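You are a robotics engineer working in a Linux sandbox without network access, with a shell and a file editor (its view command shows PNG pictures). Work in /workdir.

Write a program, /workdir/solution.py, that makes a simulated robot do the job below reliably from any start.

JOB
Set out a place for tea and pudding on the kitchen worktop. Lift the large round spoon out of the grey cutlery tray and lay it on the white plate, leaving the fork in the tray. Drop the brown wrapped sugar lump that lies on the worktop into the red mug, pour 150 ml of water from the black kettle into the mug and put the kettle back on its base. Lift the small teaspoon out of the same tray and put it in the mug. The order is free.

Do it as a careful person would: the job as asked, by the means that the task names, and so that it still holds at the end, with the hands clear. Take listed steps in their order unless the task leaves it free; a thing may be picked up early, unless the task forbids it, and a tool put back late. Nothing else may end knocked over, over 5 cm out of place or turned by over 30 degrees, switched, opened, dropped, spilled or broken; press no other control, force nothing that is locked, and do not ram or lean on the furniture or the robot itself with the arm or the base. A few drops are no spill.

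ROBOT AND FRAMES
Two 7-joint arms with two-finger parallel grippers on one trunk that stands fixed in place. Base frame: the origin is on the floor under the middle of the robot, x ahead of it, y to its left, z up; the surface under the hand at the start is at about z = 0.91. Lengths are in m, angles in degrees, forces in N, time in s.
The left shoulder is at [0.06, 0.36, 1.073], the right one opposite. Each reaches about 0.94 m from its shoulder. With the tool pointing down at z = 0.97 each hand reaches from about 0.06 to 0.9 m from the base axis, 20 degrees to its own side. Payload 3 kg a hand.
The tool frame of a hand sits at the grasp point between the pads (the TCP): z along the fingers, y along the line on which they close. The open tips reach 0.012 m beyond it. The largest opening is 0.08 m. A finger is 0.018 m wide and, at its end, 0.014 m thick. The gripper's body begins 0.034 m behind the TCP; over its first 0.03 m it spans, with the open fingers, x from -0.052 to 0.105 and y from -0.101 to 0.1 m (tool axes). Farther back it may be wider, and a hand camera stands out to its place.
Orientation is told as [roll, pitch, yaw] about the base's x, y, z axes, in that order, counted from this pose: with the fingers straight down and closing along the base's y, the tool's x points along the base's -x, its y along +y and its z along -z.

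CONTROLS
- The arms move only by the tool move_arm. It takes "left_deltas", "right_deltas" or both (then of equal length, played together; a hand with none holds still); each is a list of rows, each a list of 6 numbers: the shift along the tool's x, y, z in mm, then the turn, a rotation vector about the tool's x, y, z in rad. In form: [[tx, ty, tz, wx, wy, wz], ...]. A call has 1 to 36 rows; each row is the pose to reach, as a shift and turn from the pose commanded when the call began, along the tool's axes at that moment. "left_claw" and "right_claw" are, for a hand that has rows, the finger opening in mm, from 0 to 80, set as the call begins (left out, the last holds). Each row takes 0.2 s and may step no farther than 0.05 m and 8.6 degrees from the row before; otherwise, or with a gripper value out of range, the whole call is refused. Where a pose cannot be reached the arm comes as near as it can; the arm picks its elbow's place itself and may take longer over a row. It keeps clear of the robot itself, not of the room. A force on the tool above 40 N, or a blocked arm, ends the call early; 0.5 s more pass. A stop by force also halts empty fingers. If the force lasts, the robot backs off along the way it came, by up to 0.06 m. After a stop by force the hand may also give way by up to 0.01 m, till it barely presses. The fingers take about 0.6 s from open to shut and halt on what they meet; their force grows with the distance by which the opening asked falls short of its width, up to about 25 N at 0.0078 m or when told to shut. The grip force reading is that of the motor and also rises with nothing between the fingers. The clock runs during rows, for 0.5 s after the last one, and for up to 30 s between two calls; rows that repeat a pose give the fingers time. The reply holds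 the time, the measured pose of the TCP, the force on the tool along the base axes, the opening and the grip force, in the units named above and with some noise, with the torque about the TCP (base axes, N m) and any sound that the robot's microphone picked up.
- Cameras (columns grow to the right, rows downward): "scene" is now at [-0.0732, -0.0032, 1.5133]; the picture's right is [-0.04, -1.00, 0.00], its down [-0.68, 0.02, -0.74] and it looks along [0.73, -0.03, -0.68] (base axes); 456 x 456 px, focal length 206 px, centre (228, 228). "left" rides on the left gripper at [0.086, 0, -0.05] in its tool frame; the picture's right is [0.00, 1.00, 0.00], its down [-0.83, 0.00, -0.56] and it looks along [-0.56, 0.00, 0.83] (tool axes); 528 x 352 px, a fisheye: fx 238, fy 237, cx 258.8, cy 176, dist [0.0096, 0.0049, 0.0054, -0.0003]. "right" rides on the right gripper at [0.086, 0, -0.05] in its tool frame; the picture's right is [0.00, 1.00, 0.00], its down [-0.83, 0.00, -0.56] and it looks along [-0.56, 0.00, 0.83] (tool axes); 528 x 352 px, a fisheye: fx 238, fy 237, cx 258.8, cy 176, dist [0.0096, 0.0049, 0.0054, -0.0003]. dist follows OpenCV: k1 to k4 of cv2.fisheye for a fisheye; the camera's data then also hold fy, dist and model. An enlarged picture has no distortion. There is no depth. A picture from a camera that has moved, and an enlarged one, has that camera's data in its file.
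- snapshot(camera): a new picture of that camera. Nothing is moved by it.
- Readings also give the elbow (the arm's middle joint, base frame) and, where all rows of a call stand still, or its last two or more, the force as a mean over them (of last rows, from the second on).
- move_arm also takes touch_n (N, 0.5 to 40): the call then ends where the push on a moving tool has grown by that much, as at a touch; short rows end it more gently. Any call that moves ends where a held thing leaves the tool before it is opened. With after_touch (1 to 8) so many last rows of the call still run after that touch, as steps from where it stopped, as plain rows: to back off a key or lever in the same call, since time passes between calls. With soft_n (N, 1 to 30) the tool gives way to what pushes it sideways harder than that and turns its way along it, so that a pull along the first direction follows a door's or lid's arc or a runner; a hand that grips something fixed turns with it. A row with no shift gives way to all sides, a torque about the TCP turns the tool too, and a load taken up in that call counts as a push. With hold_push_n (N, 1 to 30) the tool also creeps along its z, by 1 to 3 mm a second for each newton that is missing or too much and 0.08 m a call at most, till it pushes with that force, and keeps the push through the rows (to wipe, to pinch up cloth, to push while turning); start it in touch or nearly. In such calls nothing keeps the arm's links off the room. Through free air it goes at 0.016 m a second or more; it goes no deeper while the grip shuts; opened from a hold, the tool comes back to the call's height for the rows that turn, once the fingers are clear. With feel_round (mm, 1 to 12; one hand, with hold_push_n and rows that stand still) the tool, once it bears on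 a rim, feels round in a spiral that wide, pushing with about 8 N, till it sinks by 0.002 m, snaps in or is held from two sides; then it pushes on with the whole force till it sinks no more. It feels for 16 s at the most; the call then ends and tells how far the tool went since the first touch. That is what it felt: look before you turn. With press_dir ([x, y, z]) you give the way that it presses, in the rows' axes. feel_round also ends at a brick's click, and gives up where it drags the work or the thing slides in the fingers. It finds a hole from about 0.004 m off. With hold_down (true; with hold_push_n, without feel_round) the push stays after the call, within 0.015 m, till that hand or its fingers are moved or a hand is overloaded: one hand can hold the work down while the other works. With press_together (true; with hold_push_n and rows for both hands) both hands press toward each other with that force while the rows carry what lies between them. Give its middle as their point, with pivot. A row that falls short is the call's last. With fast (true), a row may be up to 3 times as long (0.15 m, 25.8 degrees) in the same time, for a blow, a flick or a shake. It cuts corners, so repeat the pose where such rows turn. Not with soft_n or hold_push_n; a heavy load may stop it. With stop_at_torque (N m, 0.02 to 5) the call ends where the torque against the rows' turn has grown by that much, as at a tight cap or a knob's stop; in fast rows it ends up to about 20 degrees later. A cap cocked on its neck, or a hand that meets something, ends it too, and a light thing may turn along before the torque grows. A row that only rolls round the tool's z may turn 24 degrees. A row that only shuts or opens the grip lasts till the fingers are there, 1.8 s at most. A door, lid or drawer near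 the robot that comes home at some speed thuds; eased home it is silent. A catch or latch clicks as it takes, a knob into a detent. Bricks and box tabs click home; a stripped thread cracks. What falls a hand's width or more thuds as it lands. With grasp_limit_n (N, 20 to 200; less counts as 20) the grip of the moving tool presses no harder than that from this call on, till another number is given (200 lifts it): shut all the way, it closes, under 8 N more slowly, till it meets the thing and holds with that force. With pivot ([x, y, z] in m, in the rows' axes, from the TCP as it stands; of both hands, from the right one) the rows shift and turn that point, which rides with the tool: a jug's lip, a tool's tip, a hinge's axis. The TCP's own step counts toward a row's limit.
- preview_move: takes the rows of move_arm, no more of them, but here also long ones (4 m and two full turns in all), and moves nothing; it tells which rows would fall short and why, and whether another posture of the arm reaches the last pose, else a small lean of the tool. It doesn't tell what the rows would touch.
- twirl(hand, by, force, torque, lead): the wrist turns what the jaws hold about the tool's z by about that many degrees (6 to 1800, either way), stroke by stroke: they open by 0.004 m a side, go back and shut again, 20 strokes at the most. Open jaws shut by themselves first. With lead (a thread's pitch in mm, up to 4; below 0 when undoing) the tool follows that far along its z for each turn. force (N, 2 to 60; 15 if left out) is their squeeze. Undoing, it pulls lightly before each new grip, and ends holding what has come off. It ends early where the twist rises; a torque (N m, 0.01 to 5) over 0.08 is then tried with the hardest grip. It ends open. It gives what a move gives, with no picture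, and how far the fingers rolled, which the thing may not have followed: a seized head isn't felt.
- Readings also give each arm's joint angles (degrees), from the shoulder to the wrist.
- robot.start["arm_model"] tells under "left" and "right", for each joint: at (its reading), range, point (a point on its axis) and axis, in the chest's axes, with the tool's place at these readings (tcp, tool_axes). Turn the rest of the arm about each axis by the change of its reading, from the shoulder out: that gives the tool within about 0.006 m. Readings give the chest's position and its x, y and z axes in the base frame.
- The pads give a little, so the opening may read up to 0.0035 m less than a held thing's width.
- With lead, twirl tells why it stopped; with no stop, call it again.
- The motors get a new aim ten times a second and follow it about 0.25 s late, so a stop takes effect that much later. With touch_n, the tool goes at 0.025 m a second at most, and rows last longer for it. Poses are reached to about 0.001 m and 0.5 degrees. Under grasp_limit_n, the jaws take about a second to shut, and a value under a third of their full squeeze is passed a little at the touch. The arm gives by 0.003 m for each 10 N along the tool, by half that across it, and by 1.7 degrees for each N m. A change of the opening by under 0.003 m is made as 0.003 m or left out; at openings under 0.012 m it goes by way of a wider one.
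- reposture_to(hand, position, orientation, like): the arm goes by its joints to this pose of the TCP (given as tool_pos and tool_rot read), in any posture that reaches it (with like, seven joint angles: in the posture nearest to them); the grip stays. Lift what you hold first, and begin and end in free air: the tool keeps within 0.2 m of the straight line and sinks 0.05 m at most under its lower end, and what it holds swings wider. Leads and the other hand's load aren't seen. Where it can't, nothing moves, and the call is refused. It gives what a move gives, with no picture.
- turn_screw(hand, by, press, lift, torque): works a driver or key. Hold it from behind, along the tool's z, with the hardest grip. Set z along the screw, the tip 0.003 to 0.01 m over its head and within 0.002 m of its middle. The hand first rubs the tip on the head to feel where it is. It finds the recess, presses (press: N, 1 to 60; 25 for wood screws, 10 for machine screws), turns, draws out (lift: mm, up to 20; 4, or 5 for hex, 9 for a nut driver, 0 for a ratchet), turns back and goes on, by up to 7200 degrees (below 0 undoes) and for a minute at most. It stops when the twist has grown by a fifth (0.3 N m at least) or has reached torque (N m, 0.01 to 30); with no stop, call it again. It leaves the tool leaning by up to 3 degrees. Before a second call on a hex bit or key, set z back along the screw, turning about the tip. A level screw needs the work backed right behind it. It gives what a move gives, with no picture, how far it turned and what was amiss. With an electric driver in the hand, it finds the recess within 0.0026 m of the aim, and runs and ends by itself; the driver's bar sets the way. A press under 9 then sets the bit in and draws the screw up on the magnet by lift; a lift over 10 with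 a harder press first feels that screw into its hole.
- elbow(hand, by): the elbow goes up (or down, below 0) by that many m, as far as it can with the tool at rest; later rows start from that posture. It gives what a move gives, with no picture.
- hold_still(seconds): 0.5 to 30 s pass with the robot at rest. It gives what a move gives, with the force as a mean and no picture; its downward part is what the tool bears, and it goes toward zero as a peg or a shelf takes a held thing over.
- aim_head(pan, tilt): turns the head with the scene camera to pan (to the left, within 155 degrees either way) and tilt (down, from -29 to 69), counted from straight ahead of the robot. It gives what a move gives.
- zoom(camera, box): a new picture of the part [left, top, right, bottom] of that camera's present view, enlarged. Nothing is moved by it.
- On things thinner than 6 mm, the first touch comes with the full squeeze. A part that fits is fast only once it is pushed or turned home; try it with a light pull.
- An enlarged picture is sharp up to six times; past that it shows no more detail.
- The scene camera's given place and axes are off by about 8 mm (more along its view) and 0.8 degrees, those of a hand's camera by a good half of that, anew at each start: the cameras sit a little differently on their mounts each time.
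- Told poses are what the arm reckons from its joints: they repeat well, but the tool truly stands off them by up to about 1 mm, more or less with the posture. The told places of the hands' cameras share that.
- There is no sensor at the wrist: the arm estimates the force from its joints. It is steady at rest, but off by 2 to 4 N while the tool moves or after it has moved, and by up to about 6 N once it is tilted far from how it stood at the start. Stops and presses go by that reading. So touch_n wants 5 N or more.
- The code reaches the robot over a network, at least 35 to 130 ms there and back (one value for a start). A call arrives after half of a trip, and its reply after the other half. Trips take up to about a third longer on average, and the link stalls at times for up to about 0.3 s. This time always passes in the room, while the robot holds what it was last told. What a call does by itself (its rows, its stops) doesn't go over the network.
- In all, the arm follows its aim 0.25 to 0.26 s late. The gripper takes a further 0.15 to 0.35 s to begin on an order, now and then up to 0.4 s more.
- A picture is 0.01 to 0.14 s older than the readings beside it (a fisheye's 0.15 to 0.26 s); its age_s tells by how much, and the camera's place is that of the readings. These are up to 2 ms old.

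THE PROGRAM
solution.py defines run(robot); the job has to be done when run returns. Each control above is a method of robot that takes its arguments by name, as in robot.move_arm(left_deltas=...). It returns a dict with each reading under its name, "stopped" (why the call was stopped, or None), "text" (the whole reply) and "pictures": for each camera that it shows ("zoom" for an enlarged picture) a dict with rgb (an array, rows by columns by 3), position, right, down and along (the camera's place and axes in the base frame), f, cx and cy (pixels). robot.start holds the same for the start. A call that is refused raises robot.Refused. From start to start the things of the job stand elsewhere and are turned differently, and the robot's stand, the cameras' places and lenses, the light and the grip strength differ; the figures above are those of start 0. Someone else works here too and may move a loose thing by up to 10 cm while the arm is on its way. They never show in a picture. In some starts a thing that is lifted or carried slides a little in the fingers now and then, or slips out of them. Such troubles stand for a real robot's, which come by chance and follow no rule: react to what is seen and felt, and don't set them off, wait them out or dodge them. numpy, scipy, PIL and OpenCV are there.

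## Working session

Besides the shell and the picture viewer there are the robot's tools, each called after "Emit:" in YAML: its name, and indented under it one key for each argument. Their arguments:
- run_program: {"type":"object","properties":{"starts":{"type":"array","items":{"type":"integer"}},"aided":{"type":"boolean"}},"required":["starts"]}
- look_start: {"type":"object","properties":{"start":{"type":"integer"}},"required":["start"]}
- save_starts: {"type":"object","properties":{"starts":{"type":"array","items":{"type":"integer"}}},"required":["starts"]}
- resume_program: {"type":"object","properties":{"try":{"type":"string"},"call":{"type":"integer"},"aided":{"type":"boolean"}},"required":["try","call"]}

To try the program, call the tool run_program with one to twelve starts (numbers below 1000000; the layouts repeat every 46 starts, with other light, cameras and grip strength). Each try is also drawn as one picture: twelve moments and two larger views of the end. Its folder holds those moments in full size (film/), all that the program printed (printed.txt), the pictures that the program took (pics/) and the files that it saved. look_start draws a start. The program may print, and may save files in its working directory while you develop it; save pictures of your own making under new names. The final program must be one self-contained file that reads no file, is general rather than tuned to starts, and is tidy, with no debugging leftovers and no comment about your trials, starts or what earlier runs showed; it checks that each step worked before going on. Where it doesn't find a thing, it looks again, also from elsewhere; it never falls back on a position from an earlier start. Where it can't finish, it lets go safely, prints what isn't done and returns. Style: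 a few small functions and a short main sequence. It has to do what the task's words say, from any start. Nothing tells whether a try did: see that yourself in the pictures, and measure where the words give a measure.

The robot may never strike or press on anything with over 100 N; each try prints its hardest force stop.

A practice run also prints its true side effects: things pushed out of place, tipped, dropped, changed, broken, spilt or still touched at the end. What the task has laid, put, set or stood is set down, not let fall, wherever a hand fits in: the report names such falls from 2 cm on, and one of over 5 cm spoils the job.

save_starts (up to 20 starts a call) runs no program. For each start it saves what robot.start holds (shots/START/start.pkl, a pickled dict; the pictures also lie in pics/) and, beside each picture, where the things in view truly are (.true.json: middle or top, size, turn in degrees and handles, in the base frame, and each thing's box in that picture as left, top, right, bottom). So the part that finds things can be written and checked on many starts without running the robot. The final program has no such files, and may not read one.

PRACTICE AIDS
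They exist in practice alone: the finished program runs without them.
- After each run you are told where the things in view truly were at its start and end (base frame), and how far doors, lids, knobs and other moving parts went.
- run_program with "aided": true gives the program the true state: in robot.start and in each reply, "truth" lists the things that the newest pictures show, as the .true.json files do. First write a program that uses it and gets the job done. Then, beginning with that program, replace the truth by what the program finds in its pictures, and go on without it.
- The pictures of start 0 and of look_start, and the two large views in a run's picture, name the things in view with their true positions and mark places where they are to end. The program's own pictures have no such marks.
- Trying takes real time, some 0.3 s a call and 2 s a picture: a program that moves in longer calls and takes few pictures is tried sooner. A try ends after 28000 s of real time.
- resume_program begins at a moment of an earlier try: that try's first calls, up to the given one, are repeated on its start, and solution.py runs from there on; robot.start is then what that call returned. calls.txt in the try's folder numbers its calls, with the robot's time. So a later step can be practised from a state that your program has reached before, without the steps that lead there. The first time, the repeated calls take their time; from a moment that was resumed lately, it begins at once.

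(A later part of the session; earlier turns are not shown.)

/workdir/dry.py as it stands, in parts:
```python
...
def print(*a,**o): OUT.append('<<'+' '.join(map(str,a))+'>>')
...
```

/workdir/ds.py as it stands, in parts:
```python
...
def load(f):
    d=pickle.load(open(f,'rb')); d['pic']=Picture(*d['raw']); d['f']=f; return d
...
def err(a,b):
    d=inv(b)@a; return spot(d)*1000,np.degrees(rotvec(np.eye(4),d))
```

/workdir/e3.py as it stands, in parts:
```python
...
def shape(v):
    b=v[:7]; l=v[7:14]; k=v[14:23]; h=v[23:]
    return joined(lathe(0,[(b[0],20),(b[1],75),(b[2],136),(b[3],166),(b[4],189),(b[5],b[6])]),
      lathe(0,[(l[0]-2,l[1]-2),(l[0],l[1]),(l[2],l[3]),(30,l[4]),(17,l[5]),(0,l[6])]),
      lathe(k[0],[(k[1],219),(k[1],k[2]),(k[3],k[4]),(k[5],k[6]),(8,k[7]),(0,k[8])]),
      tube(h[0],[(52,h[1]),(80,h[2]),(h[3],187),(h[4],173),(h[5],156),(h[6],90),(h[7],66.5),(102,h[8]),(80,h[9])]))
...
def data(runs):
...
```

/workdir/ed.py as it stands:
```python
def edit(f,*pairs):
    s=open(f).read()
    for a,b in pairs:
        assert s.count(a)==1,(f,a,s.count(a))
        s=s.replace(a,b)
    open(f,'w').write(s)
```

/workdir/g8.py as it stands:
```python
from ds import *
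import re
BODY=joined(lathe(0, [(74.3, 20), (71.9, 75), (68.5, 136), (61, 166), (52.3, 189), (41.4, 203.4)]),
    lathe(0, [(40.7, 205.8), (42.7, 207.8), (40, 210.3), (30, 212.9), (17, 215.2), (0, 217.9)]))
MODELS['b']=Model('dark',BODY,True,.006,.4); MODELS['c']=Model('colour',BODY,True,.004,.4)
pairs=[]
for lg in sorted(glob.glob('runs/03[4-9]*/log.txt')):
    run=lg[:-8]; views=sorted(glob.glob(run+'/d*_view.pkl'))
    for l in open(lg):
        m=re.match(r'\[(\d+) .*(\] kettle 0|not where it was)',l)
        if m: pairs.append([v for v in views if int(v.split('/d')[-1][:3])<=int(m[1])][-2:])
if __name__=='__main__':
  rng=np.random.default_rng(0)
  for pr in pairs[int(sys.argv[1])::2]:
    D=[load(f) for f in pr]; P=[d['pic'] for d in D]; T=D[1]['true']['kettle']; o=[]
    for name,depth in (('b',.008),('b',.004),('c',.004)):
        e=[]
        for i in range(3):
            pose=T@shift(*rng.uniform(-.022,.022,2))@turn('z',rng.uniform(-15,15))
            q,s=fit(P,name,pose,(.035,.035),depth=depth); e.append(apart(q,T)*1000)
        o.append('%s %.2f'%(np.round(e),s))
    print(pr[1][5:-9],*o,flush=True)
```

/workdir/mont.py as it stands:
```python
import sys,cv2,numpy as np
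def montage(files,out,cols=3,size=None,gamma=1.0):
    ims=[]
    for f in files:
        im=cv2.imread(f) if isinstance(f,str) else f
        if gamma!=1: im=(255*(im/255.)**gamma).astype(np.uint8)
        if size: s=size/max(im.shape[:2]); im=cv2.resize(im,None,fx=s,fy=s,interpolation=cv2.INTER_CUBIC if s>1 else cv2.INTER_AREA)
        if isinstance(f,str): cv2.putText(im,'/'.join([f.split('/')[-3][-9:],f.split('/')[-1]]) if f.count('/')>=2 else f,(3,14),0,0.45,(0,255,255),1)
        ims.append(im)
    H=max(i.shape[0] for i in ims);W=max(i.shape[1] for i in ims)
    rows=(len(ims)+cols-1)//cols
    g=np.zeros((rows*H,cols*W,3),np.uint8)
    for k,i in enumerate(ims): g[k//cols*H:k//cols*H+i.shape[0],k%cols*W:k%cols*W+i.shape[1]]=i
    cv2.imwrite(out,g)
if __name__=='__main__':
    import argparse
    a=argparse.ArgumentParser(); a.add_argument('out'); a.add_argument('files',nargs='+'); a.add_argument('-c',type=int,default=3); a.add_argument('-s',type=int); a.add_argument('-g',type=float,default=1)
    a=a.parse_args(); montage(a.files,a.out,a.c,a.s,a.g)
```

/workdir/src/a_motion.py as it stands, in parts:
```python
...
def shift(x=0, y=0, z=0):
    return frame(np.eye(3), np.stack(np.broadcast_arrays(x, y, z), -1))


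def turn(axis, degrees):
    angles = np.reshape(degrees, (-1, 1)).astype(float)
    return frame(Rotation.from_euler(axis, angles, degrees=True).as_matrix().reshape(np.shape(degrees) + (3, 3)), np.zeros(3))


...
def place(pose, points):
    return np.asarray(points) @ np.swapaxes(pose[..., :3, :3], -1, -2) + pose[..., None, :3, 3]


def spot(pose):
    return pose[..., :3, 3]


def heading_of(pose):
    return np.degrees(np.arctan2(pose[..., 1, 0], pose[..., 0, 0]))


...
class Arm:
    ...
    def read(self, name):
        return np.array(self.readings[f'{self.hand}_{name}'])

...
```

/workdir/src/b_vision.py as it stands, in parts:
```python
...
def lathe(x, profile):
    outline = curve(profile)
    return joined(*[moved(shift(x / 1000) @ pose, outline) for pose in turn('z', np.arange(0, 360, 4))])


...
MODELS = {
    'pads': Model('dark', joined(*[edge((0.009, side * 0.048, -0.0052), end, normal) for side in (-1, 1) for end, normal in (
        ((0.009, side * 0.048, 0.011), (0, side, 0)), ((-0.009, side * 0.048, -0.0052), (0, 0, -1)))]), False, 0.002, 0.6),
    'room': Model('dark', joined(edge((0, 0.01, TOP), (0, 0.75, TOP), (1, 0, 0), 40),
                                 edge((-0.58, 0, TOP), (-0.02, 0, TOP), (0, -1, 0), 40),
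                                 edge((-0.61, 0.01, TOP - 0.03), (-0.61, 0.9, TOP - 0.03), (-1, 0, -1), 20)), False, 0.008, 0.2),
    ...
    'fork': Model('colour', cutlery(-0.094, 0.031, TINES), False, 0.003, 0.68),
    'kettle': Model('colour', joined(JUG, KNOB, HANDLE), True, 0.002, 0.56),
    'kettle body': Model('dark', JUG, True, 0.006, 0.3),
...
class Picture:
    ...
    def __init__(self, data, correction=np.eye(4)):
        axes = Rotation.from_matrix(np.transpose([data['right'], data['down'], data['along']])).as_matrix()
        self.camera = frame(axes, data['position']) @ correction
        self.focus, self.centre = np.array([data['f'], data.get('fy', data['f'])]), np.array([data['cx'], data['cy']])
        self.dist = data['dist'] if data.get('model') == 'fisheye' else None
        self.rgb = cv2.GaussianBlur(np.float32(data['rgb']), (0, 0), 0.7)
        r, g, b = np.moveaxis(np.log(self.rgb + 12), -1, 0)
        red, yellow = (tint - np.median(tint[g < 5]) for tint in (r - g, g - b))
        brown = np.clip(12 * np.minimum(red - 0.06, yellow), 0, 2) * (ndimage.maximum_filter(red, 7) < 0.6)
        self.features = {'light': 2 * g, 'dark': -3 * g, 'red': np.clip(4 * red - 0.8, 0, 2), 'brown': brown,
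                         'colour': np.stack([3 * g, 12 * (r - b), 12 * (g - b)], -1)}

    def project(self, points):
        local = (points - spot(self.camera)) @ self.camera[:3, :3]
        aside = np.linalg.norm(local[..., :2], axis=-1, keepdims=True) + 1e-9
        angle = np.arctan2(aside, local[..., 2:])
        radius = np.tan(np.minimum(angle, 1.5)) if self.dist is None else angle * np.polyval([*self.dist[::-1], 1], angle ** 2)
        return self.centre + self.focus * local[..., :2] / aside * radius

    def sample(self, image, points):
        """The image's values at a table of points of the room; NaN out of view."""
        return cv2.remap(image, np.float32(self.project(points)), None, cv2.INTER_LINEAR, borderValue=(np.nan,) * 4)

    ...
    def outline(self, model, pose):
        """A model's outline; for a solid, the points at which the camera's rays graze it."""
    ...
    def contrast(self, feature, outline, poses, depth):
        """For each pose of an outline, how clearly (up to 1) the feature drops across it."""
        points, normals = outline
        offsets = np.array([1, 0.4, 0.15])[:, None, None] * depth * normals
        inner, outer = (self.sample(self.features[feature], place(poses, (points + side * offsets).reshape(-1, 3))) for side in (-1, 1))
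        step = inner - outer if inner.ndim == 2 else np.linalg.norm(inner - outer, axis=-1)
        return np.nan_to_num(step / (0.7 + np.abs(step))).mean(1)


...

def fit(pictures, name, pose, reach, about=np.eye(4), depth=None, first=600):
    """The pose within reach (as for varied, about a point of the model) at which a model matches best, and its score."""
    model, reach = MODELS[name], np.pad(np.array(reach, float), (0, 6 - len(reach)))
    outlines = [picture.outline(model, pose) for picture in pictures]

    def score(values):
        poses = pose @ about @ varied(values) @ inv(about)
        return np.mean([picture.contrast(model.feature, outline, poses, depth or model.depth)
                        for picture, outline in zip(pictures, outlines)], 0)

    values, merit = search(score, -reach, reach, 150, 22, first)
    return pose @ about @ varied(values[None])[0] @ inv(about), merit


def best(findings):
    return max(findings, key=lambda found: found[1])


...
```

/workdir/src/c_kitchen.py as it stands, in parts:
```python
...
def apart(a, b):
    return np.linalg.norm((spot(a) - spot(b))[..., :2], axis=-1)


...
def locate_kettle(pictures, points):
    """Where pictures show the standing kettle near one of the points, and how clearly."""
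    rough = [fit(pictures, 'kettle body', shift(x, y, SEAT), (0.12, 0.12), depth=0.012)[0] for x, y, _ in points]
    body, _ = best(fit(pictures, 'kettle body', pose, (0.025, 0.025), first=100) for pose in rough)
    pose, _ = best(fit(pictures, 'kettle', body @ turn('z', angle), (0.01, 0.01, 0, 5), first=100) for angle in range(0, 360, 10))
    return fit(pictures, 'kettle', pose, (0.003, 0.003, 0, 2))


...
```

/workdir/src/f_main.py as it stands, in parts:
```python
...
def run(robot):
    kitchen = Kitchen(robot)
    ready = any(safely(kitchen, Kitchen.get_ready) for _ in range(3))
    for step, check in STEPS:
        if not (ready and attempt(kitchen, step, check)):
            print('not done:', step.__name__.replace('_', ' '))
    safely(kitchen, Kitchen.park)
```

```bash
cd /workdir; cat src/e_kettle.py src/f_main.py src/devtools.py
```

```text
# ---------------------------------------------------------------- the kettle (its x points to the handle)

VOLUME = 150                                     # ml
LIP = np.array([-0.06, 0, 0.196])                # where the water leaves
BAR = shift(0.1115, 0, 0.159)                    # the point of the handle at which it hangs in the shut fingers
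HULL = np.concatenate([ring(radius, z)[0][::5] for radius, z in ((0.076, 0), (0.074, 0.075), (0.071, 0.15), (0.052, 0.208))]
                      + [[(-0.009, 0, 0.242), (0.056, -0.098, 0.022)]])
POUR_BOUNDS = [(0, 240), (-1, 1), (-0.15, 0.05), (-0.1, 0.1), (0, 0.06)]


def pinch(lean, aside, dip, flip):
    """The tool's pose on the upper bend of the handle."""
    bend = shift(0.079, 0, 0.16) @ tool(180, lean) @ shift(z=-0.033)
    return bend @ turn('x', aside) @ turn('y', dip) @ turn('z', 180 * (flip > 0)) @ shift(z=-0.003)


def hanging(aside):
    """The tool's pose with the fingers shut round the handle's bar."""
    return BAR @ tool(180 - aside, 90, 180) @ shift(z=0.0183)


def rocked(grasp):
    """The same once the kettle is tipped, and has sunk against the fingers."""
    return BAR @ turn('y', -11) @ inv(BAR) @ grasp


def reaching(aside):
    """The same before the fingers shut."""
    return shift(0.001, 0, -0.009) @ hanging(aside) @ shift(z=0.003)


def pouring(mug, heading, tilt, side=0):
    """The kettle's pose with its lip over the mug, or to one side of that."""
    back, up = np.interp(tilt, [45, 62], [0.05, 0.008]), np.interp(tilt, [45, 60, 70, 85], [0.12, 0.07, 0.044, 0.029])
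    aside = 0.065 * np.sign(side) + 0.045 * side
    return shift(*spot(mug)) @ turn('z', heading) @ shift(back, aside, RIM + up) @ turn('y', -tilt) @ shift(*-LIP)


def swing(stand, over, bow):
    """The kettle's poses from above its stand to a tilted pose; it tilts late."""
    start, end = (spot(pose @ shift(*LIP)) for pose in (shift(z=0.05) @ stand, over))
    change = wrap(heading_of(over) - heading_of(stand))
    return [frame(np.eye(3), start + (end - start) * share + np.stack(bow, -1) * np.sin(np.pi * share))
            @ turn('z', heading_of(stand) + change * share) @ turn('y', -45 * share ** 2) @ shift(*-LIP) for share in np.linspace(0, 1, 10)]


def pour_path(poses, stand, grasp, heading, side, *bow):
    """The tool's way from above the kettle's stand to a full pour. The camera has to face the side on which the mug shows."""
    way = [pose @ grasp for pose in swing(stand, pouring(poses['mug'], heading, 45), bow)]
    way += [pouring(poses['mug'], heading, tilt, side * out) @ rocked(grasp)
            for tilt, out in ((56, 0.01), (67, 1), (78, 0), (80, 1), (90, 0), (102, 0), (94, 1))]
    averted = np.maximum(np.sign(side) * grasp[..., 1, 2] - 0.15, 0)
    return Path(way, 2 * averted + (1 - np.abs(side)) / 5, {0: place(inv(grasp), HULL), 10: place(inv(rocked(grasp)), HULL)})


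def lift_path(poses, stand, aside, *values):
    onward, start = pour_path(poses, stand, hanging(aside), *values), stand @ reaching(aside)
    return Path([start @ shift(z=-0.07), start] + onward.poses, onward.cost + (aside / 90) ** 2,
                {0: fingers(40), **{stop + 2: load for stop, load in onward.loads.items()}})


def azimuth(poses):
    """Where the handle points, counted from the back wall round by the front."""
    return (heading_of(poses['kettle']) - heading_of(poses['room'])) % 360


def on_base(poses, azimuth):
    return shift(*spot(poses['kettle'])) @ turn('z', heading_of(poses['room']) + azimuth)


def find_kettle(kitchen):
    """Measures the standing kettle from two sides: where it was last seen, else all along the wall."""
    poses = kitchen.poses
    known = [spot(poses['kettle'])] if 'kettle' in poses else []
    for x, y, _ in [*known, *place(poses['room'], [(-0.18, y, 0) for y in (0.2, 0.4, 0.6)])]:
        pictures = [kitchen.view((x, y, SEAT + 0.13), sorted((0, 2 * wish)), (65, 85), (0.25, 0.32), wish) for wish in (-35, 35)]
        pose, score = locate_kettle(pictures, [(x, y, SEAT)])
        if score > MODELS['kettle'].least:
            poses['kettle'] = pose
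            poses.setdefault('base', pose)
            return
    raise Failed('the kettle is nowhere to be seen')


def stroke(kitchen, by):
    """Pinches the handle and turns the kettle on its base by up to that much."""
    poses = kitchen.poses

    def path(part, *values):
        turning = [on_base(poses, azimuth(poses) + part * share) @ pinch(*values) for share in np.linspace(0, 1, 9)]
        return Path([turning[0] @ shift(z=-0.06), *turning, turning[-1] @ shift(z=-0.05)],
                    np.abs(by - part) / 300 + (values[1] / 150) ** 2 + (values[2] / 100) ** 2, {0: fingers(48)})

    bounds = [sorted((np.clip(by, -15, 15), np.clip(by, -110, 110))), (15, 75), (-65, 65), (-25, 25), (-1, 1)]
    values, q, arm = kitchen.choose('turn the kettle', path, bounds, ['kettle handle'])
    _, start, *turning, _ = path(*values).poses
    arm.travel(q)
    arm.grip(48)
    arm.go(start, step=0.008, touch_n=12)
    if not 0.015 < arm.grip(0) < 0.035:
        raise Failed('the fingers missed the handle')
    arm.go(*turning, step=0.008, swing=4)
    poses['kettle'] = on_base(poses, azimuth(poses) + values[0])
    release(arm, 48, 0.05)


def turn_kettle(kitchen):
    """Turns the handle to where an arm can lift the kettle and pour."""
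    poses = kitchen.poses
    find_kettle(kitchen)
    (wanted, *_), *_ = kitchen.choose('pour', lambda turned, *values: lift_path(poses, on_base(poses, turned), *values),
                                      [(90, 300), (-30, 30)] + POUR_BOUNDS, ['kettle'], 3)
    while abs(wanted - azimuth(poses)) > 5:
        stroke(kitchen, wanted - azimuth(poses))
    find_kettle(kitchen)


def in_hand(arm, picture, grasp, slide=0.004):
    """The tool's pose in the frame of the kettle, which rocks in the fingers."""
    pose = arm.pose @ shift(z=-0.0183) @ frame(grasp[:3, :3].T, (0, 0, 0)) @ inv(BAR)
    for reach, depth in (((0.002, 0.002, slide, 13, 12, 8), 0.005), ((0.002, 0.002, 0.002, 2, 2, 2), 0.002)):
        pose, score = fit([picture], 'kettle', pose, reach, BAR, depth, 2000)
    if score < MODELS['kettle'].least / 2:
        raise Failed('the kettle does not hang in the fingers')
    return inv(pose) @ arm.pose


def seize_kettle(kitchen):
    """Shuts the fingers round the handle of the standing kettle. Gives the arm and its grasp."""
    poses = kitchen.poses
    (aside, *_), q, arm = kitchen.choose('lift the kettle', lambda *values: lift_path(poses, poses['kettle'], *values),
                                         [(-30, 30)] + POUR_BOUNDS, ['kettle'])
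    arm.travel(q)
    arm.grip(40)
    arm.go(poses['kettle'] @ reaching(aside), step=0.008, touch_n=12)
    if arm.grip(0) > 0.006:
        raise Failed('the fingers do not shut round the handle')
    arm.go(poses['kettle'] @ shift(z=-0.005) @ hanging(aside), step=0.002)
    return arm, in_hand(arm, kitchen.photo(arm.hand), hanging(aside), 0.007)


def water(picture, mug):
    """How much (ml) the mug holds, from the height at which its inner wall turns bluish."""
    heights, eye = np.arange(0.006, 0.08, 0.0005), spot(picture.camera)
    wall = place(mug, ring(0.0346, 0)[0][:, None] + heights[:, None] * (0, 0, 1))
    mouth = wall + (eye - wall) * (TOP + RIM - wall[..., 2:]) / (eye[2] - wall[..., 2:])
    r, g, b = np.moveaxis(picture.sample(picture.rgb + 1, wall), -1, 0)
    shown = np.linalg.norm((mouth - spot(mug))[..., :2], axis=-1) < 0.033
    blue = np.where(shown & (g > 0.5 * np.nanpercentile(g[shown], 90)), np.log(b / r), np.nan)
    steps = np.clip(blue[:, :-6] - blue[:, 6:], -0.15, 0.15)
    counts = np.isfinite(steps).sum(0)
    steps = ndimage.gaussian_filter1d(np.nansum(steps, 0) / (counts + 4), 1)
    log('water', heights[steps.argmax() + 3] * 1000, steps.max(), counts[[10, 40, 80]])
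    if counts[heights[3:-3] > 0.03].min() < 4:
        raise Failed('the inside of the mug is hidden')
    return (heights[steps.argmax() + 3] - 0.007) * 3760 if steps.max() > 0.03 else 0


def gauge(kitchen, arm, grasp):
    """Reads the mug's level with the hand that holds the kettle beside it. Gives the grasp as it is now."""
    mug, picture = kitchen.poses['mug'], kitchen.photo(arm.hand)
    if not kitchen.stays(picture, 'mug'):
        raise Failed('the mug has been moved')
    close = kitchen.photo(arm.hand, place(mug, ring(0.05, RIM)[0]))
    mug, _ = fit([close], 'mug', mug, (0.008, 0.008))
    kitchen.volume = water(close, fit([close], 'mug', mug, (0.001, 0.001), depth=0.001)[0])
    return in_hand(arm, picture, grasp)


def pour(kitchen, arm, grasp, heading, side):
    """Pours in short dips and reads the level after each. The dips deepen till water comes, and grow shallow toward the end."""
    tipped = rocked(grasp)

    def aim(tilt, side=0):
        stray = place(tipped @ inv(grasp), [LIP])[0] - LIP
        return pouring(kitchen.poses['mug'], heading, tilt, side) @ shift(*-stray) @ tipped

    dry, dip, volumes = 72, 3.5, []            # a tilt at which no water comes, and how far a dip goes beyond it
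    while dry < 100 and len(volumes) < 30:
        arm.go(aim(dry - 5, side), step=0.012, swing=2.5)
        grasp = gauge(kitchen, arm, grasp)
        volumes.append(kitchen.volume)
        log('tilt', dry + dip, 'dip', dip, 'volume', kitchen.volume)
        if kitchen.volume > VOLUME - 4:
            return
        if kitchen.volume < volumes[0] + 5:
            dry += dip
        else:
            dose, wanted = volumes[-1] - volumes[-2], min(35, 0.65 * (VOLUME - kitchen.volume))
            dry, dip = dry + dose / 38, np.clip(dip + (wanted - dose) / 11, -2, 6.5)
        arm.go(aim(dry - 5), step=0.012, swing=2.5)
        arm.go(*[aim(dry + dip)] * 3, aim(dry - 5), step=0.012, swing=2.5, rest=5)
    raise Failed('the kettle is empty')


def set_kettle_down(kitchen, arm, grasp, seat):
    """Lowers the kettle onto its base until it stands there as it did before, and lets go."""
    for _ in range(3):
        for _ in range(2):
            grasp = in_hand(arm, kitchen.photo(arm.hand), grasp)
            arm.go(shift(z=0.015) @ seat @ grasp, step=0.005, swing=2)
        arm.go(shift(z=-0.005) @ seat @ grasp, step=0.002)
        stands = arm.pose @ inv(in_hand(arm, kitchen.photo(arm.hand), grasp, 0.007))
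        log('stands', spot(inv(seat) @ stands) * 1000, np.degrees(rotvec(seat, stands)))
        if np.linalg.norm(spot(stands) - spot(seat)) < 0.009:
            break
        arm.go(shift(z=0.02) @ arm.pose, step=0.004)
    arm.go(shift(z=-0.004) @ arm.pose)
    release(arm, 40, 0.07)


def serve(kitchen, arm, grasp, seat):
    """Carries the lifted kettle to the mug, pours, and comes back through the same postures."""
    def path(*values):
        return pour_path(kitchen.poses, seat, grasp, *values)

    values, *_ = kitchen.choose('carry the kettle on', path, POUR_BOUNDS, ['kettle'], busy=arm)
    way = path(*values).poses[:10]
    arm.go(*way, step=0.02, swing=3)
    posture = arm.q
    try:
        pour(kitchen, arm, grasp, *values[:2])
    finally:
        arm.go(way[-1], step=0.02, swing=3)
        arm.travel(posture)
        arm.go(*way[::-1], step=0.02, swing=3)


def pour_water(kitchen):
    turn_kettle(kitchen)
    arm, grasp = seize_kettle(kitchen)
    seat = arm.pose @ inv(grasp)
    arm.go(shift(z=0.055) @ arm.pose, step=0.004)
    try:
        grasp = in_hand(arm, kitchen.photo(arm.hand), grasp)
        seat = seat @ turn('z', heading_of(inv(seat) @ arm.pose @ inv(grasp)))
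        serve(kitchen, arm, grasp, seat)
    finally:
        set_kettle_down(kitchen, arm, grasp, seat)


def water_poured(kitchen):
    """Tells whether the level last read was right, and the kettle stands on its base."""
    if kitchen.volume > VOLUME - 10:
        find_kettle(kitchen)
        return apart(kitchen.poses['kettle'], kitchen.poses['base']) < 0.02


# ---------------------------------------------------------------- the job

def let_go(kitchen):
    """Puts what a hand holds back the way it came, and gets the hands clear."""
    for arm in kitchen.arms:
        if not arm.parked:
            if arm.trail and arm.read('width') > 0.001:
                arm.move(*arm.trail[::-1], step=0.01, touch_n=10)
            arm.grip(np.clip(1000 * arm.read('width') + 20, 30, 80))
            arm.move(arm.pose @ shift(z=-0.05), step=0.01, touch_n=10)


def safely(kitchen, *actions):
    """Gives what the last of the actions gives. Where one fails, it says why and lets go."""
    try:
        return [action(kitchen) for action in actions][-1]
    except Failed as trouble:
        print(trouble)
        let_go(kitchen)


def attempt(kitchen, step, check):
    """Takes a step from a fresh survey until it is seen to have worked. Tells whether it has."""
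    for _ in range(4):
        safely(kitchen, Kitchen.survey, step)
        if safely(kitchen, check):
            return True


STEPS = [(fetch_mug, mug_at_goal), (pour_water, water_poured), (drop_sugar, sugar_in_mug),
         (stand_teaspoon, teaspoon_in_mug), (return_mug, mug_at_goal), (lay_spoon, spoon_on_plate)]


def run(robot):
    kitchen = Kitchen(robot)
    ready = any(safely(kitchen, Kitchen.get_ready) for _ in range(3))
    for step, check in STEPS:
        if not (ready and attempt(kitchen, step, check)):
            print('not done:', step.__name__.replace('_', ' '))
    safely(kitchen, Kitchen.park)


# ================================================================ DEV ONLY
import sys, time, pickle; sys.path.insert(0,'/workdir')
import dev, geo
np.set_printoptions(suppress=True,precision=1,linewidth=220)
DEV={'T':{},'k':None,'n':0,'t0':time.time()}
def log(*a):
    k=DEV['k']; print('[%d %.0f %.0f]'%(DEV['n'],k.readings['t'] if k else 0,time.time()-DEV['t0']),*[round(float(x),3) if isinstance(x,(float,np.floating)) else x for x in a],file=LOG,flush=True)
LOG=open('log.txt','w'); CHEAT=False
_print=print
def print(*a,**o):
    if 'file' not in o: log('PRINT',*a)
    _print(*a,**o)
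class Spy:
    def __init__(s,r): s.r=r; s.start=r.start; s.Refused=r.Refused; s.up(r.start)
    def up(s,r):
        if r.get('truth'):
            DEV['last']=r['truth']
            for t in r['truth']:
                old=DEV['T'].get(t['name'])
                if 'centre' in t: DEV['T'][t['name']]=t
                if old and 'centre' in t and 'centre' in old and t['name'] in ('mug','side plate','spoon tray','kettle base','fork','spoon','teaspoon','wrapped sugar lump') and np.linalg.norm(np.subtract(old['centre'],t['centre']))>.004:
                    w=[(r.get(h+'_width',1),np.linalg.norm(np.subtract(r.get(h+'_tool_pos',[9]*3),t['centre']))) for h in ('left','right')]
                    if not any(a<.025 and b<.1 for a,b in w): log('MOVED',t['name'],old['centre'],t['centre'],old.get('yaw'),t.get('yaw'),'tool at',min(b for a,b in w))
            kk=dev.kettle_true(r['truth'])
            if kk is not None: DEV['kettle']=frame(kk[1],kk[0])
    def __getattr__(s,n):
        def f(**a):
            DEV['n']+=1
            try: r=getattr(s.r,n)(**a)
            except s.r.Refused as e: log('REFUSED',n,e,a if n!='move_arm' else ''); raise
            s.up(r)
            if r.get('stopped') and 'touch_n' not in a: log('STOP',n,r['stopped'][:150])
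            if n in ('reposture_to','move_arm') and hasattr(DEV['k'],'arms') and 'room' in DEV['k'].poses:
                h=a.get('hand') or ('left' if 'left_deltas' in a else 'right'); A=DEV['k'].arms[h=='right']; q=np.array(r[h+'_joint angles'])
                if n=='reposture_to': want=np.array(a['like'])
                else:
                    want=A.q
                    for d in a[h+'_deltas']: want=A.solve(A.pose@frame(Rotation.from_rotvec(d[3:]).as_matrix(),np.array(d[:3])/1000),want,3)[0]
                gap=A.clearance(q,A.load,['kettle','mug'])[0]
                if np.linalg.norm(A.balls(q)-A.balls(want),axis=1).max()>.03 or gap<0.003 or (r.get('stopped') and 'touch_n' not in a): log('DEVIATES',n,h,'from',A.q,'want',want,'got',q,'gap',gap)
            for l in r.get('text','').split('\n'):
                if 'sound' in l.lower() or 'short' in l: log('TEXT',l[:200])
            return r
        return f
def true_pose(name):
    T=DEV['T']; name=name.split()[0]
    if name=='kettle' and T.get(name,{}).get('tilt',0)>1: return DEV.get('kettle')
    t=T.get({'sugar':'wrapped sugar lump','plate':'side plate','tray':'spoon tray'}.get(name,name))
    if t is None: return None
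    p=shift(*t['centre'][:2],t['foot_top_z'][0])@turn('z',t['yaw'])
    return p@shift(-.0195) if name=='mug' else p@shift(-.029) if name=='kettle' else p@turn('z',-90) if name=='tray' else p
def off(name,pose):
    g=true_pose(name)
    if g is None: return ''
    d=inv(g)@pose; return 'err %s rot %s'%(spot(d)*1000,np.degrees(rotvec(np.eye(4),d)))
def wrap_(owner,name,after):
    old=owner[name] if isinstance(owner,dict) else getattr(owner,name)
    def f(*a,**o):
        t=time.time(); r=old(*a,**o); after(r,time.time()-t,*a,**o); return r
    f.__name__=name
    if isinstance(owner,dict): owner[name]=f
    else: setattr(owner,name,f)
G=globals()
_init=Kitchen.__init__
RESUME=None
def init(k,robot):
    DEV['k']=k; k.readings={'t':0}
    if not RESUME: return _init(k,Spy(robot))
    import glob
    k.robot,k.readings,k.poses,k.volume,k.corrections=Spy(robot),dict(robot.start),{},0,{}
    for f in sorted(glob.glob('/workdir/runs/%s/d*.pkl'%RESUME[0])):
        d=pickle.load(open(f,'rb')); k.corrections[d['camera']]=d['raw'][1]
        if int(f.split('/d')[-1].split('_')[0])<=RESUME[1]: P=d['poses']
    k.poses.update(P)
    l,r=k.arms=[Arm(k.robot,h,k.poses,k.readings) for h in ('left','right')]; l.other,r.other=r,l
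Kitchen.__init__=init
_gr=Kitchen.get_ready
def get_ready(k):
    if RESUME: return True
    r=_gr(k); log('ready'); return r
Kitchen.get_ready=get_ready
_scan=scan
def scan(*a): r=_scan(*a); DEV['scan']=DEV.get('scan',[])+[round(float(r[1]),2)]; return r
_fit=fit
def fit(*a,**o): r=_fit(*a,**o); DEV['fit']=round(float(r[1]),2); return r
_P=Picture.__init__
def P_init(s,data,correction=np.eye(4)): _P(s,data,correction); s.raw=({a:b for a,b in data.items()},correction)
Picture.__init__=P_init
def dump(pic,what,**more):
    k=DEV['k']; T={n:true_pose(n) for n in ('mug','sugar','plate','tray','spoon','teaspoon','fork','kettle')}
    pickle.dump(dict(raw=pic.raw,what=what,true=T,seen=[t['name'] for t in DEV.get('last',[])],poses=dict(k.poses),tools={a.hand:a.pose for a in k.arms},**more),open('d%03d_%s.pkl'%(DEV['n'],what),'wb'))
wrap_(Kitchen,'photo',lambda r,t,k,c,*a:dump(r,sys._getframe(2).f_code.co_name,camera=c))
_sees=Kitchen.sees
def sees(k,p,n,*a,**o):
    r=_sees(k,p,n,*a,**o); log('sees',n,r,DEV.pop('scan',None),off(n,k.poses[n]) if r else '')
    if CHEAT and true_pose(n) is not None: k.poses[n]=true_pose(n); return True
    return r
Kitchen.sees=sees
wrap_(Kitchen,'survey',lambda r,t,k:log('survey',DEV.pop('scan',None),*[n+' '+(off(n,k.poses[n])[4:].split(' rot')[0] if n in k.poses else 'NONE') for n in ('plate','tray','sugar','mug','kettle')]))
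def cheat(r,t,k):
    for n in ('plate','tray','sugar','mug','kettle'):
        if CHEAT and true_pose(n) is not None: k.poses[n]=true_pose(n)
wrap_(Kitchen,'survey',cheat)
wrap_(Arm,'plan',lambda r,t,*a,**o:DEV.setdefault('merits',[]).append(round(float(r[0]),2)))
def _ch(r,t,k,task,*a,**o):
    m=DEV.pop('merits')
    if max(m)<1.2 or 'view' not in task: log('choose',task,r[2].hand,m,r[0].round(2).tolist(),'%.0fs'%t)
wrap_(Kitchen,'choose',_ch)
wrap_(Arm,'grip',lambda r,t,a,o:o or log('grip',a.hand,r))
wrap_(Arm,'touch',lambda r,t,a,p:log('touch',r,'short by',(spot(a.pose)-spot(p))*1000,'z',spot(a.pose)[2]))
wrap_(G,'find_kettle',lambda r,t,k:log('kettle',DEV['fit'],off('kettle',k.poses['kettle']),'z',spot(k.poses['kettle'])[2],'base',DEV['T'].get('kettle base',{}).get('centre'),'true',spot(DEV.get('kettle',np.eye(4)))*1000))
def _ih(r,t,arm,p,g,*a):
    k=DEV.get('kettle'); s=''
    if k is not None: s='true tilt %s'%np.degrees([np.arctan2(k[2,0],k[2,2]),np.arcsin(k[2,1])])
    if k is not None and true_pose('mug') is not None: s+=' lip %s'%((place(k,[LIP])[0]-spot(true_pose('mug')))*1000)
    b=DEV['T'].get('kettle base',{}).get('centre')
    if k is not None and b and np.linalg.norm(spot(k)-b)<.1: s+=' on base %s'%((spot(k)-b)*1000)
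    log('in hand',DEV['fit'],'tcp',spot(r)*1000,'dir',np.degrees([np.arctan2(r[1,2],-r[0,2]),np.arcsin(r[2,2]),np.arcsin(r[2,1])]),off('kettle',arm.pose@inv(r)),s)
wrap_(G,'in_hand',_ih)
_stays=Kitchen.stays
def stays(k,p,n):
    DEV.pop('scan',None); r=_stays(k,p,n); sc=DEV.pop('scan'); log('stays',n,r,max(sc[:len(sc)//2]),max(sc[len(sc)//2:])); return r
Kitchen.stays=stays
wrap_(G,'attempt',lambda r,t,k,s,c:log('=== DONE' if r else '=== FAILED',s.__name__,'real %.0fs'%t))
```

```bash
cd /workdir; cat g9.py; cat g7.py; cat ds.py; cat sum.sh; cat dry.py
```

```text
exec(open('g8.py').read().split("if __name__")[0].replace("BODY=","#").replace("    lathe(0, [(40.7","#").replace("MODELS['b']","#"))
rng=np.random.default_rng(0)
for pr in pairs[int(sys.argv[1])::2]:
    D=[load(f) for f in pr]; P=[d['pic'] for d in D]; T=D[1]['true']['kettle']; t=time.time()
    q,s=locate_kettle(P,[spot(T)+(*rng.uniform(-.07,.07,2),0)]); e=err(q,T)
    print(pr[1][5:-9],e[0][:2],e[1][2].round(1),'%.2f %.0fs'%(s,time.time()-t),flush=True)
from ds import *
BODY=joined(lathe(0, [(74.3, 20), (71.9, 75), (68.5, 136), (61, 166), (52.3, 189), (41.4, 203.4)]),
    lathe(0, [(40.7, 205.8), (42.7, 207.8), (40, 210.3), (30, 212.9), (17, 215.2), (0, 217.9)]))
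MODELS['b']=Model('dark',BODY,True,.006,.4)
seen=set()
for f in sorted(glob.glob('runs/0[23]*/d*_survey.pkl')):
    d=pickle.load(open(f,'rb')); T=d['true']['kettle']
    if T is None or 'room' not in d['poses']: continue
    key=(f.split('_')[1].split('/')[0],round(heading_of(T)/30))
    if key in seen: continue
    seen.add(key); d=load(f); p=d['pic']; room=d['poses']['room']; t=time.time()
    cells=[fit([p],'b',room@shift(x,y,SEAT),(.12,.11),depth=.012,first=300) for x in (-.45,-.21) for y in (.15,.35,.55,.75)]
    cells=[fit([p],'b',c[0],(.02,.02),first=100) for c in cells]
    pose,s=best(cells); rival=max(c[1] for c in cells if apart(c[0],pose)>.1)
    o=[]
    for name,depth in (('kettle body',None),('kettle',.003)):
        q,s2=best(fit([p],name,pose@turn('z',a),(.015,.015,0,15),depth=depth,first=200) for a in range(0,360,30)); e=err(q,T); o+=[e[0][:2],round(e[1][2]),'%.2f'%s2]
    print(f[5:-11],'%.2f rival %.2f'%(s,rival),err(pose,T)[0][:2],'|',*o,'%.0fs'%(time.time()-t),flush=True)
import glob,pickle,sys,time,numpy as np,cv2
from mont import montage
for f in ('a_motion','b_vision','c_kitchen','d_job','e_kettle'): exec(open(f'src/{f}.py').read())
np.set_printoptions(suppress=True,precision=1,linewidth=220)
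def load(f):
    d=pickle.load(open(f,'rb')); d['pic']=Picture(*d['raw']); d['f']=f; return d
def draw(d,*marks,gamma=.7,size=1):
    im=(255*(np.float32(d['raw'][0]['rgb'])[...,::-1]/255)**gamma).astype(np.uint8); im=np.ascontiguousarray(cv2.resize(im,None,fx=size,fy=size))
    for name,pose,col in marks:
        if pose is None: continue
        pts=place(pose,d['pic'].outline(MODELS[name],pose)[0]) if isinstance(name,str) else place(pose,name)
        for u,v in d['pic'].project(pts): cv2.circle(im,(int((u+.5)*size),int((v+.5)*size)),1,col,-1)
    cv2.putText(im,d['f'][5:-4],(3,14),0,.45,(0,255,255),1); return im
def err(a,b):
    d=inv(b)@a; return spot(d)*1000,np.degrees(rotvec(np.eye(4),d))
#!/bin/bash
for d in "$@"; do echo "## $d"; grep -E "brown|on plate|PRINT|DEV|STOP|TEXT|stands|FAILED|REFUSED|sees [a-z]* False|stays [a-z]* False|MOVED [^w]" $d/log.txt | cut -c1-${W:-200}; grep -E "dip .* volume" $d/log.txt | awk '{printf "%.1f/%.1f:%.0f ",$5,$7,$9} END {print ""}'; done
exec(open('tst.py').read().split("if __name__")[0])
import sys, traceback
exec(open('src/f_main.py').read())
def log(*a): pass
class Fake:
    Refused=KeyError
    def __init__(s,k): s.k=k; s.n=0; s.dist=0; s.worst=1; s.w=0
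    def put(s,A,q):
        P=A.forward(q); h=A.hand
        return {'stopped':None,f'{h}_joint angles':q,f'{h}_tool_pos':spot(P),f'{h}_tool_rot':Rotation.from_matrix((P@tool(0))[:3,:3]).as_euler('xyz',degrees=True)}
    def reposture_to(s,hand,position,orientation,like):
        A=s.k.arms[hand=='right']; s.n+=1; s.dist+=np.abs(A.q-like).max()
        s.worst=min(s.worst,A.clearance(np.linspace(A.q,like,20),A.load)[0].min()); return s.put(A,np.array(like))
    def move_arm(s,**a):
        h='left' if 'left_deltas' in a else 'right'; A=s.k.arms[h=='right']; q=A.q
        for d in a[h+'_deltas']:
            q,m=A.solve(A.pose@frame(Rotation.from_rotvec(d[3:]).as_matrix(),np.array(d[:3])/1000),q,5)
            g=A.clearance(q,A.load,['kettle','mug'])[0]
            if g<0: g=(distance(A.poses,A.balls(q)[3:],['kettle','mug'])-A.radii[3:]).min() if g>-.02 else g
            if m>.003 or g<0:
                n=sys._getframe(3).f_code.co_name; BAD[n]=(round(max(BAD.get(n,(0,1))[0],float(m)),3),round(min(BAD.get(n,(0,1))[1],float(g)),3))
        if VERB and sys._getframe(3).f_code.co_name in ('aim','pour_water','serve','set_kettle_down'): _print(sys._getframe(3).f_code.co_name,len(a[h+'_deltas']),q.round(),'miss %.3f gap %.3f'%(m,g))
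        r=s.put(A,q)
        if h+'_claw' in a:
            c=a[h+'_claw']; r[h+'_width']=c/1000 if c else {'stroke':.022,'seize_kettle':0}.get(sys._getframe(2).f_code.co_name,.01)
        return r
def sees(k,p,name,near=None,reach=0): return True
Kitchen.sees=sees; Kitchen.stays=sees
class Pic:
    features={'brown':0,'red':0}
    def sample(s,f,p):
        r=np.ones(p.shape[:-1]); n=sys._getframe(1).f_code.co_name
        if n=='teaspoon_in_mug' and K_.tea is not None:
            i=int((K_.tea-heading_of(K_.poses['mug']))%360//2); r=np.roll(np.r_[np.zeros((6,3)),r[6:]],i-3,0)
        return r
Kitchen.photo=lambda *a:Pic()
def survey(k):
    for a in k.arms: a.park()
Kitchen.survey=survey
fit=lambda p,n,pose,*a,**o:(pose,1)
def in_hand(arm,p,g,slide=0):
    if sys._getframe(1).f_code.co_name=='pour_water': return BAR@turn('z',YAW)@inv(BAR)@g
    return rocked(K_.g) if sys._getframe(1).f_code.co_name=='gauge' else g
_pour=pour
def pour(k,arm,g,*a): k.g=g; _pour(k,arm,g,*a)
water=lambda *a: min(150,K_.volume+30*(sys._getframe(2).f_locals['dry']>88))
_rel=release
def release(arm,*a):
    n=sys._getframe(1).f_code.co_name
    if n=='stand_teaspoon': K_.tea=np.degrees(np.arctan2(-arm.pose[1,2],-arm.pose[0,2]))
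    if n=='lay_spoon': K_.laid=1
    _rel(arm,*a)
locate=lambda *a:(K_.poses['plate'],K_.laid)
def log(*a):
    if a[0]=='pour plan': OUT.append('pour:%.2f'%a[1])
_ch=Kitchen.choose
def choose(k,*a,**o):
    M[:]=[]; r=_ch(k,*a,**o); n=a[0].replace('the ','').replace('handle ','').replace(' kettle','').replace(' ','_')
    if max(M)<1.25 or len(M)>2 or n in('pour','turn','lift'): OUT.append(f"{n}:{r[2].hand[0]}{max(M):.2f}{'+'*((len(M)-1)//2)}")
    return r
M=[]; _pl=Arm.plan
def plan(*a,**o): r=_pl(*a,**o); M.append(r[0]); return r
Arm.plan=plan
Kitchen.choose=choose
_rt=Arm.route; RT=[]
def route(A,g,sh):
    t=time.time()
    try: r=_rt(A,g,sh)
    except Failed:
        OUT.append(f'ROUTE {A.hand} {A.q.round().tolist()} {g.round().tolist()} {np.array(A.clearance(np.array([A.q,g]),A.load)).round(3).tolist()}'); raise
    RT.append(time.time()-t); return r
Arm.route=route
_print=print
def print(*a,**o): OUT.append('<<'+' '.join(map(str,a))+'>>')
STEPS=eval(sys.argv[2]) if len(sys.argv)>2 else STEPS
import os; VERB=os.environ.get('VERB')
for s in eval(sys.argv[1]):
    OUT=[]; BAD={}; RT[:]=[0]; t=time.time(); L,R,K=setup(s,True); P=L.poses; del P['base']
    K_=k=Kitchen.__new__(Kitchen); k.arms=[L,R]; k.poses=P; k.readings=L.readings; k.robot=Fake(k); k.tea=None; k.volume=0; k.laid=0; YAW=float(os.environ.get('YAW',RNG.uniform(-8,8)))
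    for A in (L,R): A.robot=k.robot; del A.go, A.travel; A.note(k.robot.put(A,A.rest))
    _K=Kitchen; Kitchen=type('K',(),{'__new__':lambda c,r:k,'find':_K.find,'survey':survey,'get_ready':lambda k:True,'park':survey})
    try: run(None)
    except Exception: OUT.append(traceback.format_exc()[-600:])
    Kitchen=_K
    _print(s,*dict.fromkeys(OUT),BAD or '',f'| yaw {YAW:.0f} legs {k.robot.n} {k.robot.dist:.0f} worst {k.robot.worst:.3f} {time.time()-t:.0f}s route {sum(RT):.0f} max {max(RT):.1f}',flush=True)
```

```bash
cd /workdir; export OMP_NUM_THREADS=1 OPENBLAS_NUM_THREADS=1; cat > h1.py <<'E'
exec(open('g8.py').read().split("if __name__")[0].replace("BODY=","#").replace("    lathe(0, [(40.7","#").replace("MODELS['b']","#"))
import cProfile,pstats
D=[load(f) for f in pairs[0]]; P=[d['pic'] for d in D]; T=D[1]['true']['kettle']
print(len(MODELS['kettle'].shape[0]),len(P[0].outline(MODELS['kettle'],T)[0]))
cProfile.run('locate_kettle(P,[spot(T)])','mine/prof')
pstats.Stats('mine/prof').sort_stats('tottime').print_stats(10)
E
python3 h1.py | cut -c1-160
```

```text
17460 343
Sat Dec 26 10:34:49 2026    mine/prof

         279603 function calls in 45.258 seconds

   Ordered by: internal time
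   List reduced from 170 to 10 due to restriction <10>

   ncalls  tottime  percall  cumtime  percall filename:lineno(function)
     3518   19.110    0.005   31.063    0.009 <string>:107(project)
     9132    9.246    0.001    9.246    0.001 {method 'reduce' of 'numpy.ufunc' objects}
     3518    5.691    0.002    5.714    0.002 <string>:86(place)
     3440    1.685    0.000    1.685    0.000 {remap}
     5160    1.169    0.000   40.040    0.008 <string>:137(<genexpr>)
     1720    0.573    0.000   44.620    0.026 <string>:133(contrast)
     3440    0.407    0.000   33.148    0.010 <string>:114(sample)
```

```bash
cd /workdir; export OMP_NUM_THREADS=1 OPENBLAS_NUM_THREADS=1; python3 - <<'E'
from ed import edit
edit('src/b_vision.py',
("""        local = (points - spot(self.camera)) @ self.camera[:3, :3]
        aside = np.linalg.norm(local[..., :2], axis=-1, keepdims=True) + 1e-9
        angle = np.arctan2(aside, local[..., 2:])
        radius = np.tan(np.minimum(angle, 1.5)) if self.dist is None else angle * np.polyval([*self.dist[::-1], 1], angle ** 2)
        return self.centre + self.focus * local[..., :2] / aside * radius
""","""        x, y, z = np.tensordot(np.float32(self.camera[:3, :3]), np.float32(points - spot(self.camera)), (0, -1))
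        aside = np.sqrt(x * x + y * y) + 1e-9
        angle = np.arctan2(aside, z)
        radius = np.tan(np.minimum(angle, 1.5)) if self.dist is None else angle * np.polyval(self.dist, angle ** 2)
        return np.stack([centre + focus * radius / aside * way for centre, focus, way in zip(self.centre, self.focus, (x, y))], -1)
"""),
("""        self.focus, self.centre = np.array([data['f'], data.get('fy', data['f'])]), np.array([data['cx'], data['cy']])
        self.dist = data['dist'] if data.get('model') == 'fisheye' else None
""","""        self.focus, self.centre = np.float32([data['f'], data.get('fy', data['f'])]), np.float32([data['cx'], data['cy']])
        self.dist = np.float32([*data['dist'][::-1], 1]) if data.get('model') == 'fisheye' else None
"""),
("np.float32(self.project(points)), None","self.project(points), None"),
("else np.linalg.norm(inner - outer, axis=-1)","else np.sqrt((inner - outer) ** 2 @ np.float32([1, 1, 1]))"),
("depth=None, first=600):","depth=None, first=600, rounds=22):"),
("150, 22, first)","150, rounds, first)"),
("True, 0.002, 0.56)","True, 0.002, 0.5)"),
)
edit('src/c_kitchen.py',
("""    pose, _ = best(fit(pictures, 'kettle', body @ turn('z', angle), (0.01, 0.01, 0, 5), first=100) for angle in range(0, 360, 10))
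    return fit(pictures, 'kettle', pose, (0.003, 0.003, 0, 2))
""","""    turned = body @ turn('z', np.arange(0, 360, 10))
    pose, _ = best(fit(pictures, 'kettle', pose, (0.01, 0.01, 0, 5), first=150, rounds=5) for pose in turned)
    return fit(pictures, 'kettle', pose, (0.005, 0.005, 0, 6))
"""))
edit('src/e_kettle.py',
("        if score > MODELS['kettle'].least:\n            poses['kettle'] = pose","        if score > MODELS['kettle'].least and apart(pose, shift(x, y)) < 0.115:\n            poses['kettle'] = pose"))
E
python3 h1.py | cut -c1-160 | head -20; (python3 g9.py 0 > mine/g9a.txt &  python3 g9.py 1 > mine/g9b.txt; wait); cat mine/g9a.txt mine/g9b.txt
```

```text
17460 343
Sat Dec 26 10:35:24 2026    mine/prof

         116666 function calls in 3.686 seconds

   Ordered by: internal time
   List reduced from 177 to 10 due to restriction <10>

   ncalls  tottime  percall  cumtime  percall filename:lineno(function)
     1070    1.058    0.001    1.063    0.001 <string>:86(place)
     1070    0.928    0.001    1.574    0.001 <string>:107(project)
      992    0.468    0.000    0.468    0.000 {remap}
      496    0.144    0.000    3.428    0.007 <string>:133(contrast)
     1536    0.057    0.000    0.057    0.000 {method 'reduce' of 'numpy.ufunc' objects}
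      287    0.057    0.000    0.070    0.000 <string>:142(varied)

034_start2/d089 [0.6 0.8] -0.6 0.66 4s
034_start2/d225 [-0.9 -1.2] 1.0 0.59 4s
034_start5/d086 [-0.5  3.4] 0.6 0.71 4s
036_start4/d056 [-2.3 -2.1] 1.3 0.65 4s
036_start4/d200 [ 1.  -0.1] 0.4 0.67 4s
036_start9/d103 [0.5 0.3] -0.1 0.68 4s
037_start13/d050 [ 0.1 -1.4] -1.3 0.64 4s
037_start13/d214 [0.6 4.7] -0.0 0.63 4s
037_start13/d247 [0.3 4.8] 0.7 0.66 4s
037_start21/d074 [-3.3 -2.6] -0.2 0.65 4s
037_start21/d237 [1.7 1.4] -0.2 0.63 4s
037_start42/d053 [-3.  -3.1] -1.0 0.67 4s
037_start42/d196 [ 1.8 -0.8] 1.5 0.66 3s
034_start2/d123 [-1.3  3.8] -0.2 0.61 4s
034_start5/d058 [-0.1 -3.7] 0.3 0.68 4s
034_start5/d173 [-0.3  3.6] -0.3 0.66 4s
036_start4/d086 [-0.2  1.2] -0.6 0.66 4s
036_start9/d075 [-1.2 -2.2] -0.1 0.67 4s
036_start9/d217 [0.6 0.1] -1.4 0.69 4s
037_start13/d093 [0.8 1.4] 0.7 0.68 4s
037_start13/d231 [-0.3  2.1] 0.5 0.65 4s
037_start13/d289 [0.4 4.5] -0.6 0.66 4s
037_start21/d116 [2.6 1.8] 0.5 0.65 4s
037_start31/d064 [ 3.5 -5.3] 0.7 0.71 4s
037_start42/d081 [0.5 0.2] 0.6 0.66 4s
```

```bash
cd /workdir; export OMP_NUM_THREADS=1 OPENBLAS_NUM_THREADS=1; cat > h2.py <<'E'
from ds import *
seen=set()
for f in sorted(glob.glob('runs/0[23]*/d*_survey.pkl')):
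    d=pickle.load(open(f,'rb')); T=d['true']['kettle']
    if T is None or 'room' not in d['poses']: continue
    key=(f.split('_')[1].split('/')[0],round(heading_of(T)/30))
    if key in seen: continue
    seen.add(key); d=load(f); p=d['pic']; room=d['poses']['room']; t=time.time()
    q,s=locate_kettle([p], place(room, [(x, y, 0) for x in (-0.45, -0.21) for y in (0.15, 0.35, 0.55, 0.75)])); e=err(q,T)
    print(f[5:-11],'%.2f'%s,e[0][:2],round(e[1][2]),'%.0fs'%(time.time()-t),flush=True)
E
python3 h2.py
```

```text
024_start0/d011 0.83 [ 8.7 15.5] -5 3s
024_start3/d012 0.82 [ 5.3 18.2] -9 3s
025_start0/d365 0.63 [45.5 17.1] -101 3s
025_start3/d366 0.38 [-105.6 -331.3] -75 3s
026_start12/d011 0.80 [5.4 4.1] -3 3s
026_start156/d010 0.83 [ 5.6 10. ] -4 3s
026_start16/d016 0.82 [ 5.5 14.1] -5 3s
026_start17/d009 0.82 [13.6  6.6] -6 3s
026_start29/d009 0.82 [17.9 -4.7] 1 3s
026_start36/d009 0.82 [10.4  9.1] -5 3s
026_start6/d009 0.82 [14.7 18.6] -4 3s
026_start64/d010 0.83 [ 7.4 10.3] -4 3s
027_start3/d269 0.71 [16.7  9.4] -14 3s
034_start2/d016 0.82 [-2.   6.3] 1 3s
034_start2/d231 0.72 [17.8 -2.8] -147 3s
034_start5/d016 0.80 [10.2 11.1] 0 3s
034_start5/d179 0.75 [-2.2 -2. ] -3 3s
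036_start4/d015 0.82 [ 9.  21.8] -7 3s
036_start4/d205 0.73 [-6.4 -3.1] -3 2s
036_start9/d017 0.78 [5.7 9.1] 0 3s
036_start9/d223 0.71 [-22.7  -2.9] -17 3s
037_start13/d015 0.80 [14.2 10.8] -1 3s
037_start13/d221 0.71 [-23.7   4. ] -34 3s
037_start21/d015 0.81 [10.6 19.1] -5 3s
037_start21/d242 0.70 [-20.3 -11.6] -6 3s
037_start31/d017 0.79 [ 8.3 16.1] -4 3s
037_start31/d117 0.79 [ 9.3 13. ] -2 3s
037_start42/d016 0.81 [11.1  1. ] 0 3s
037_start42/d201 0.72 [-17.7   3.1] -14 3s
```

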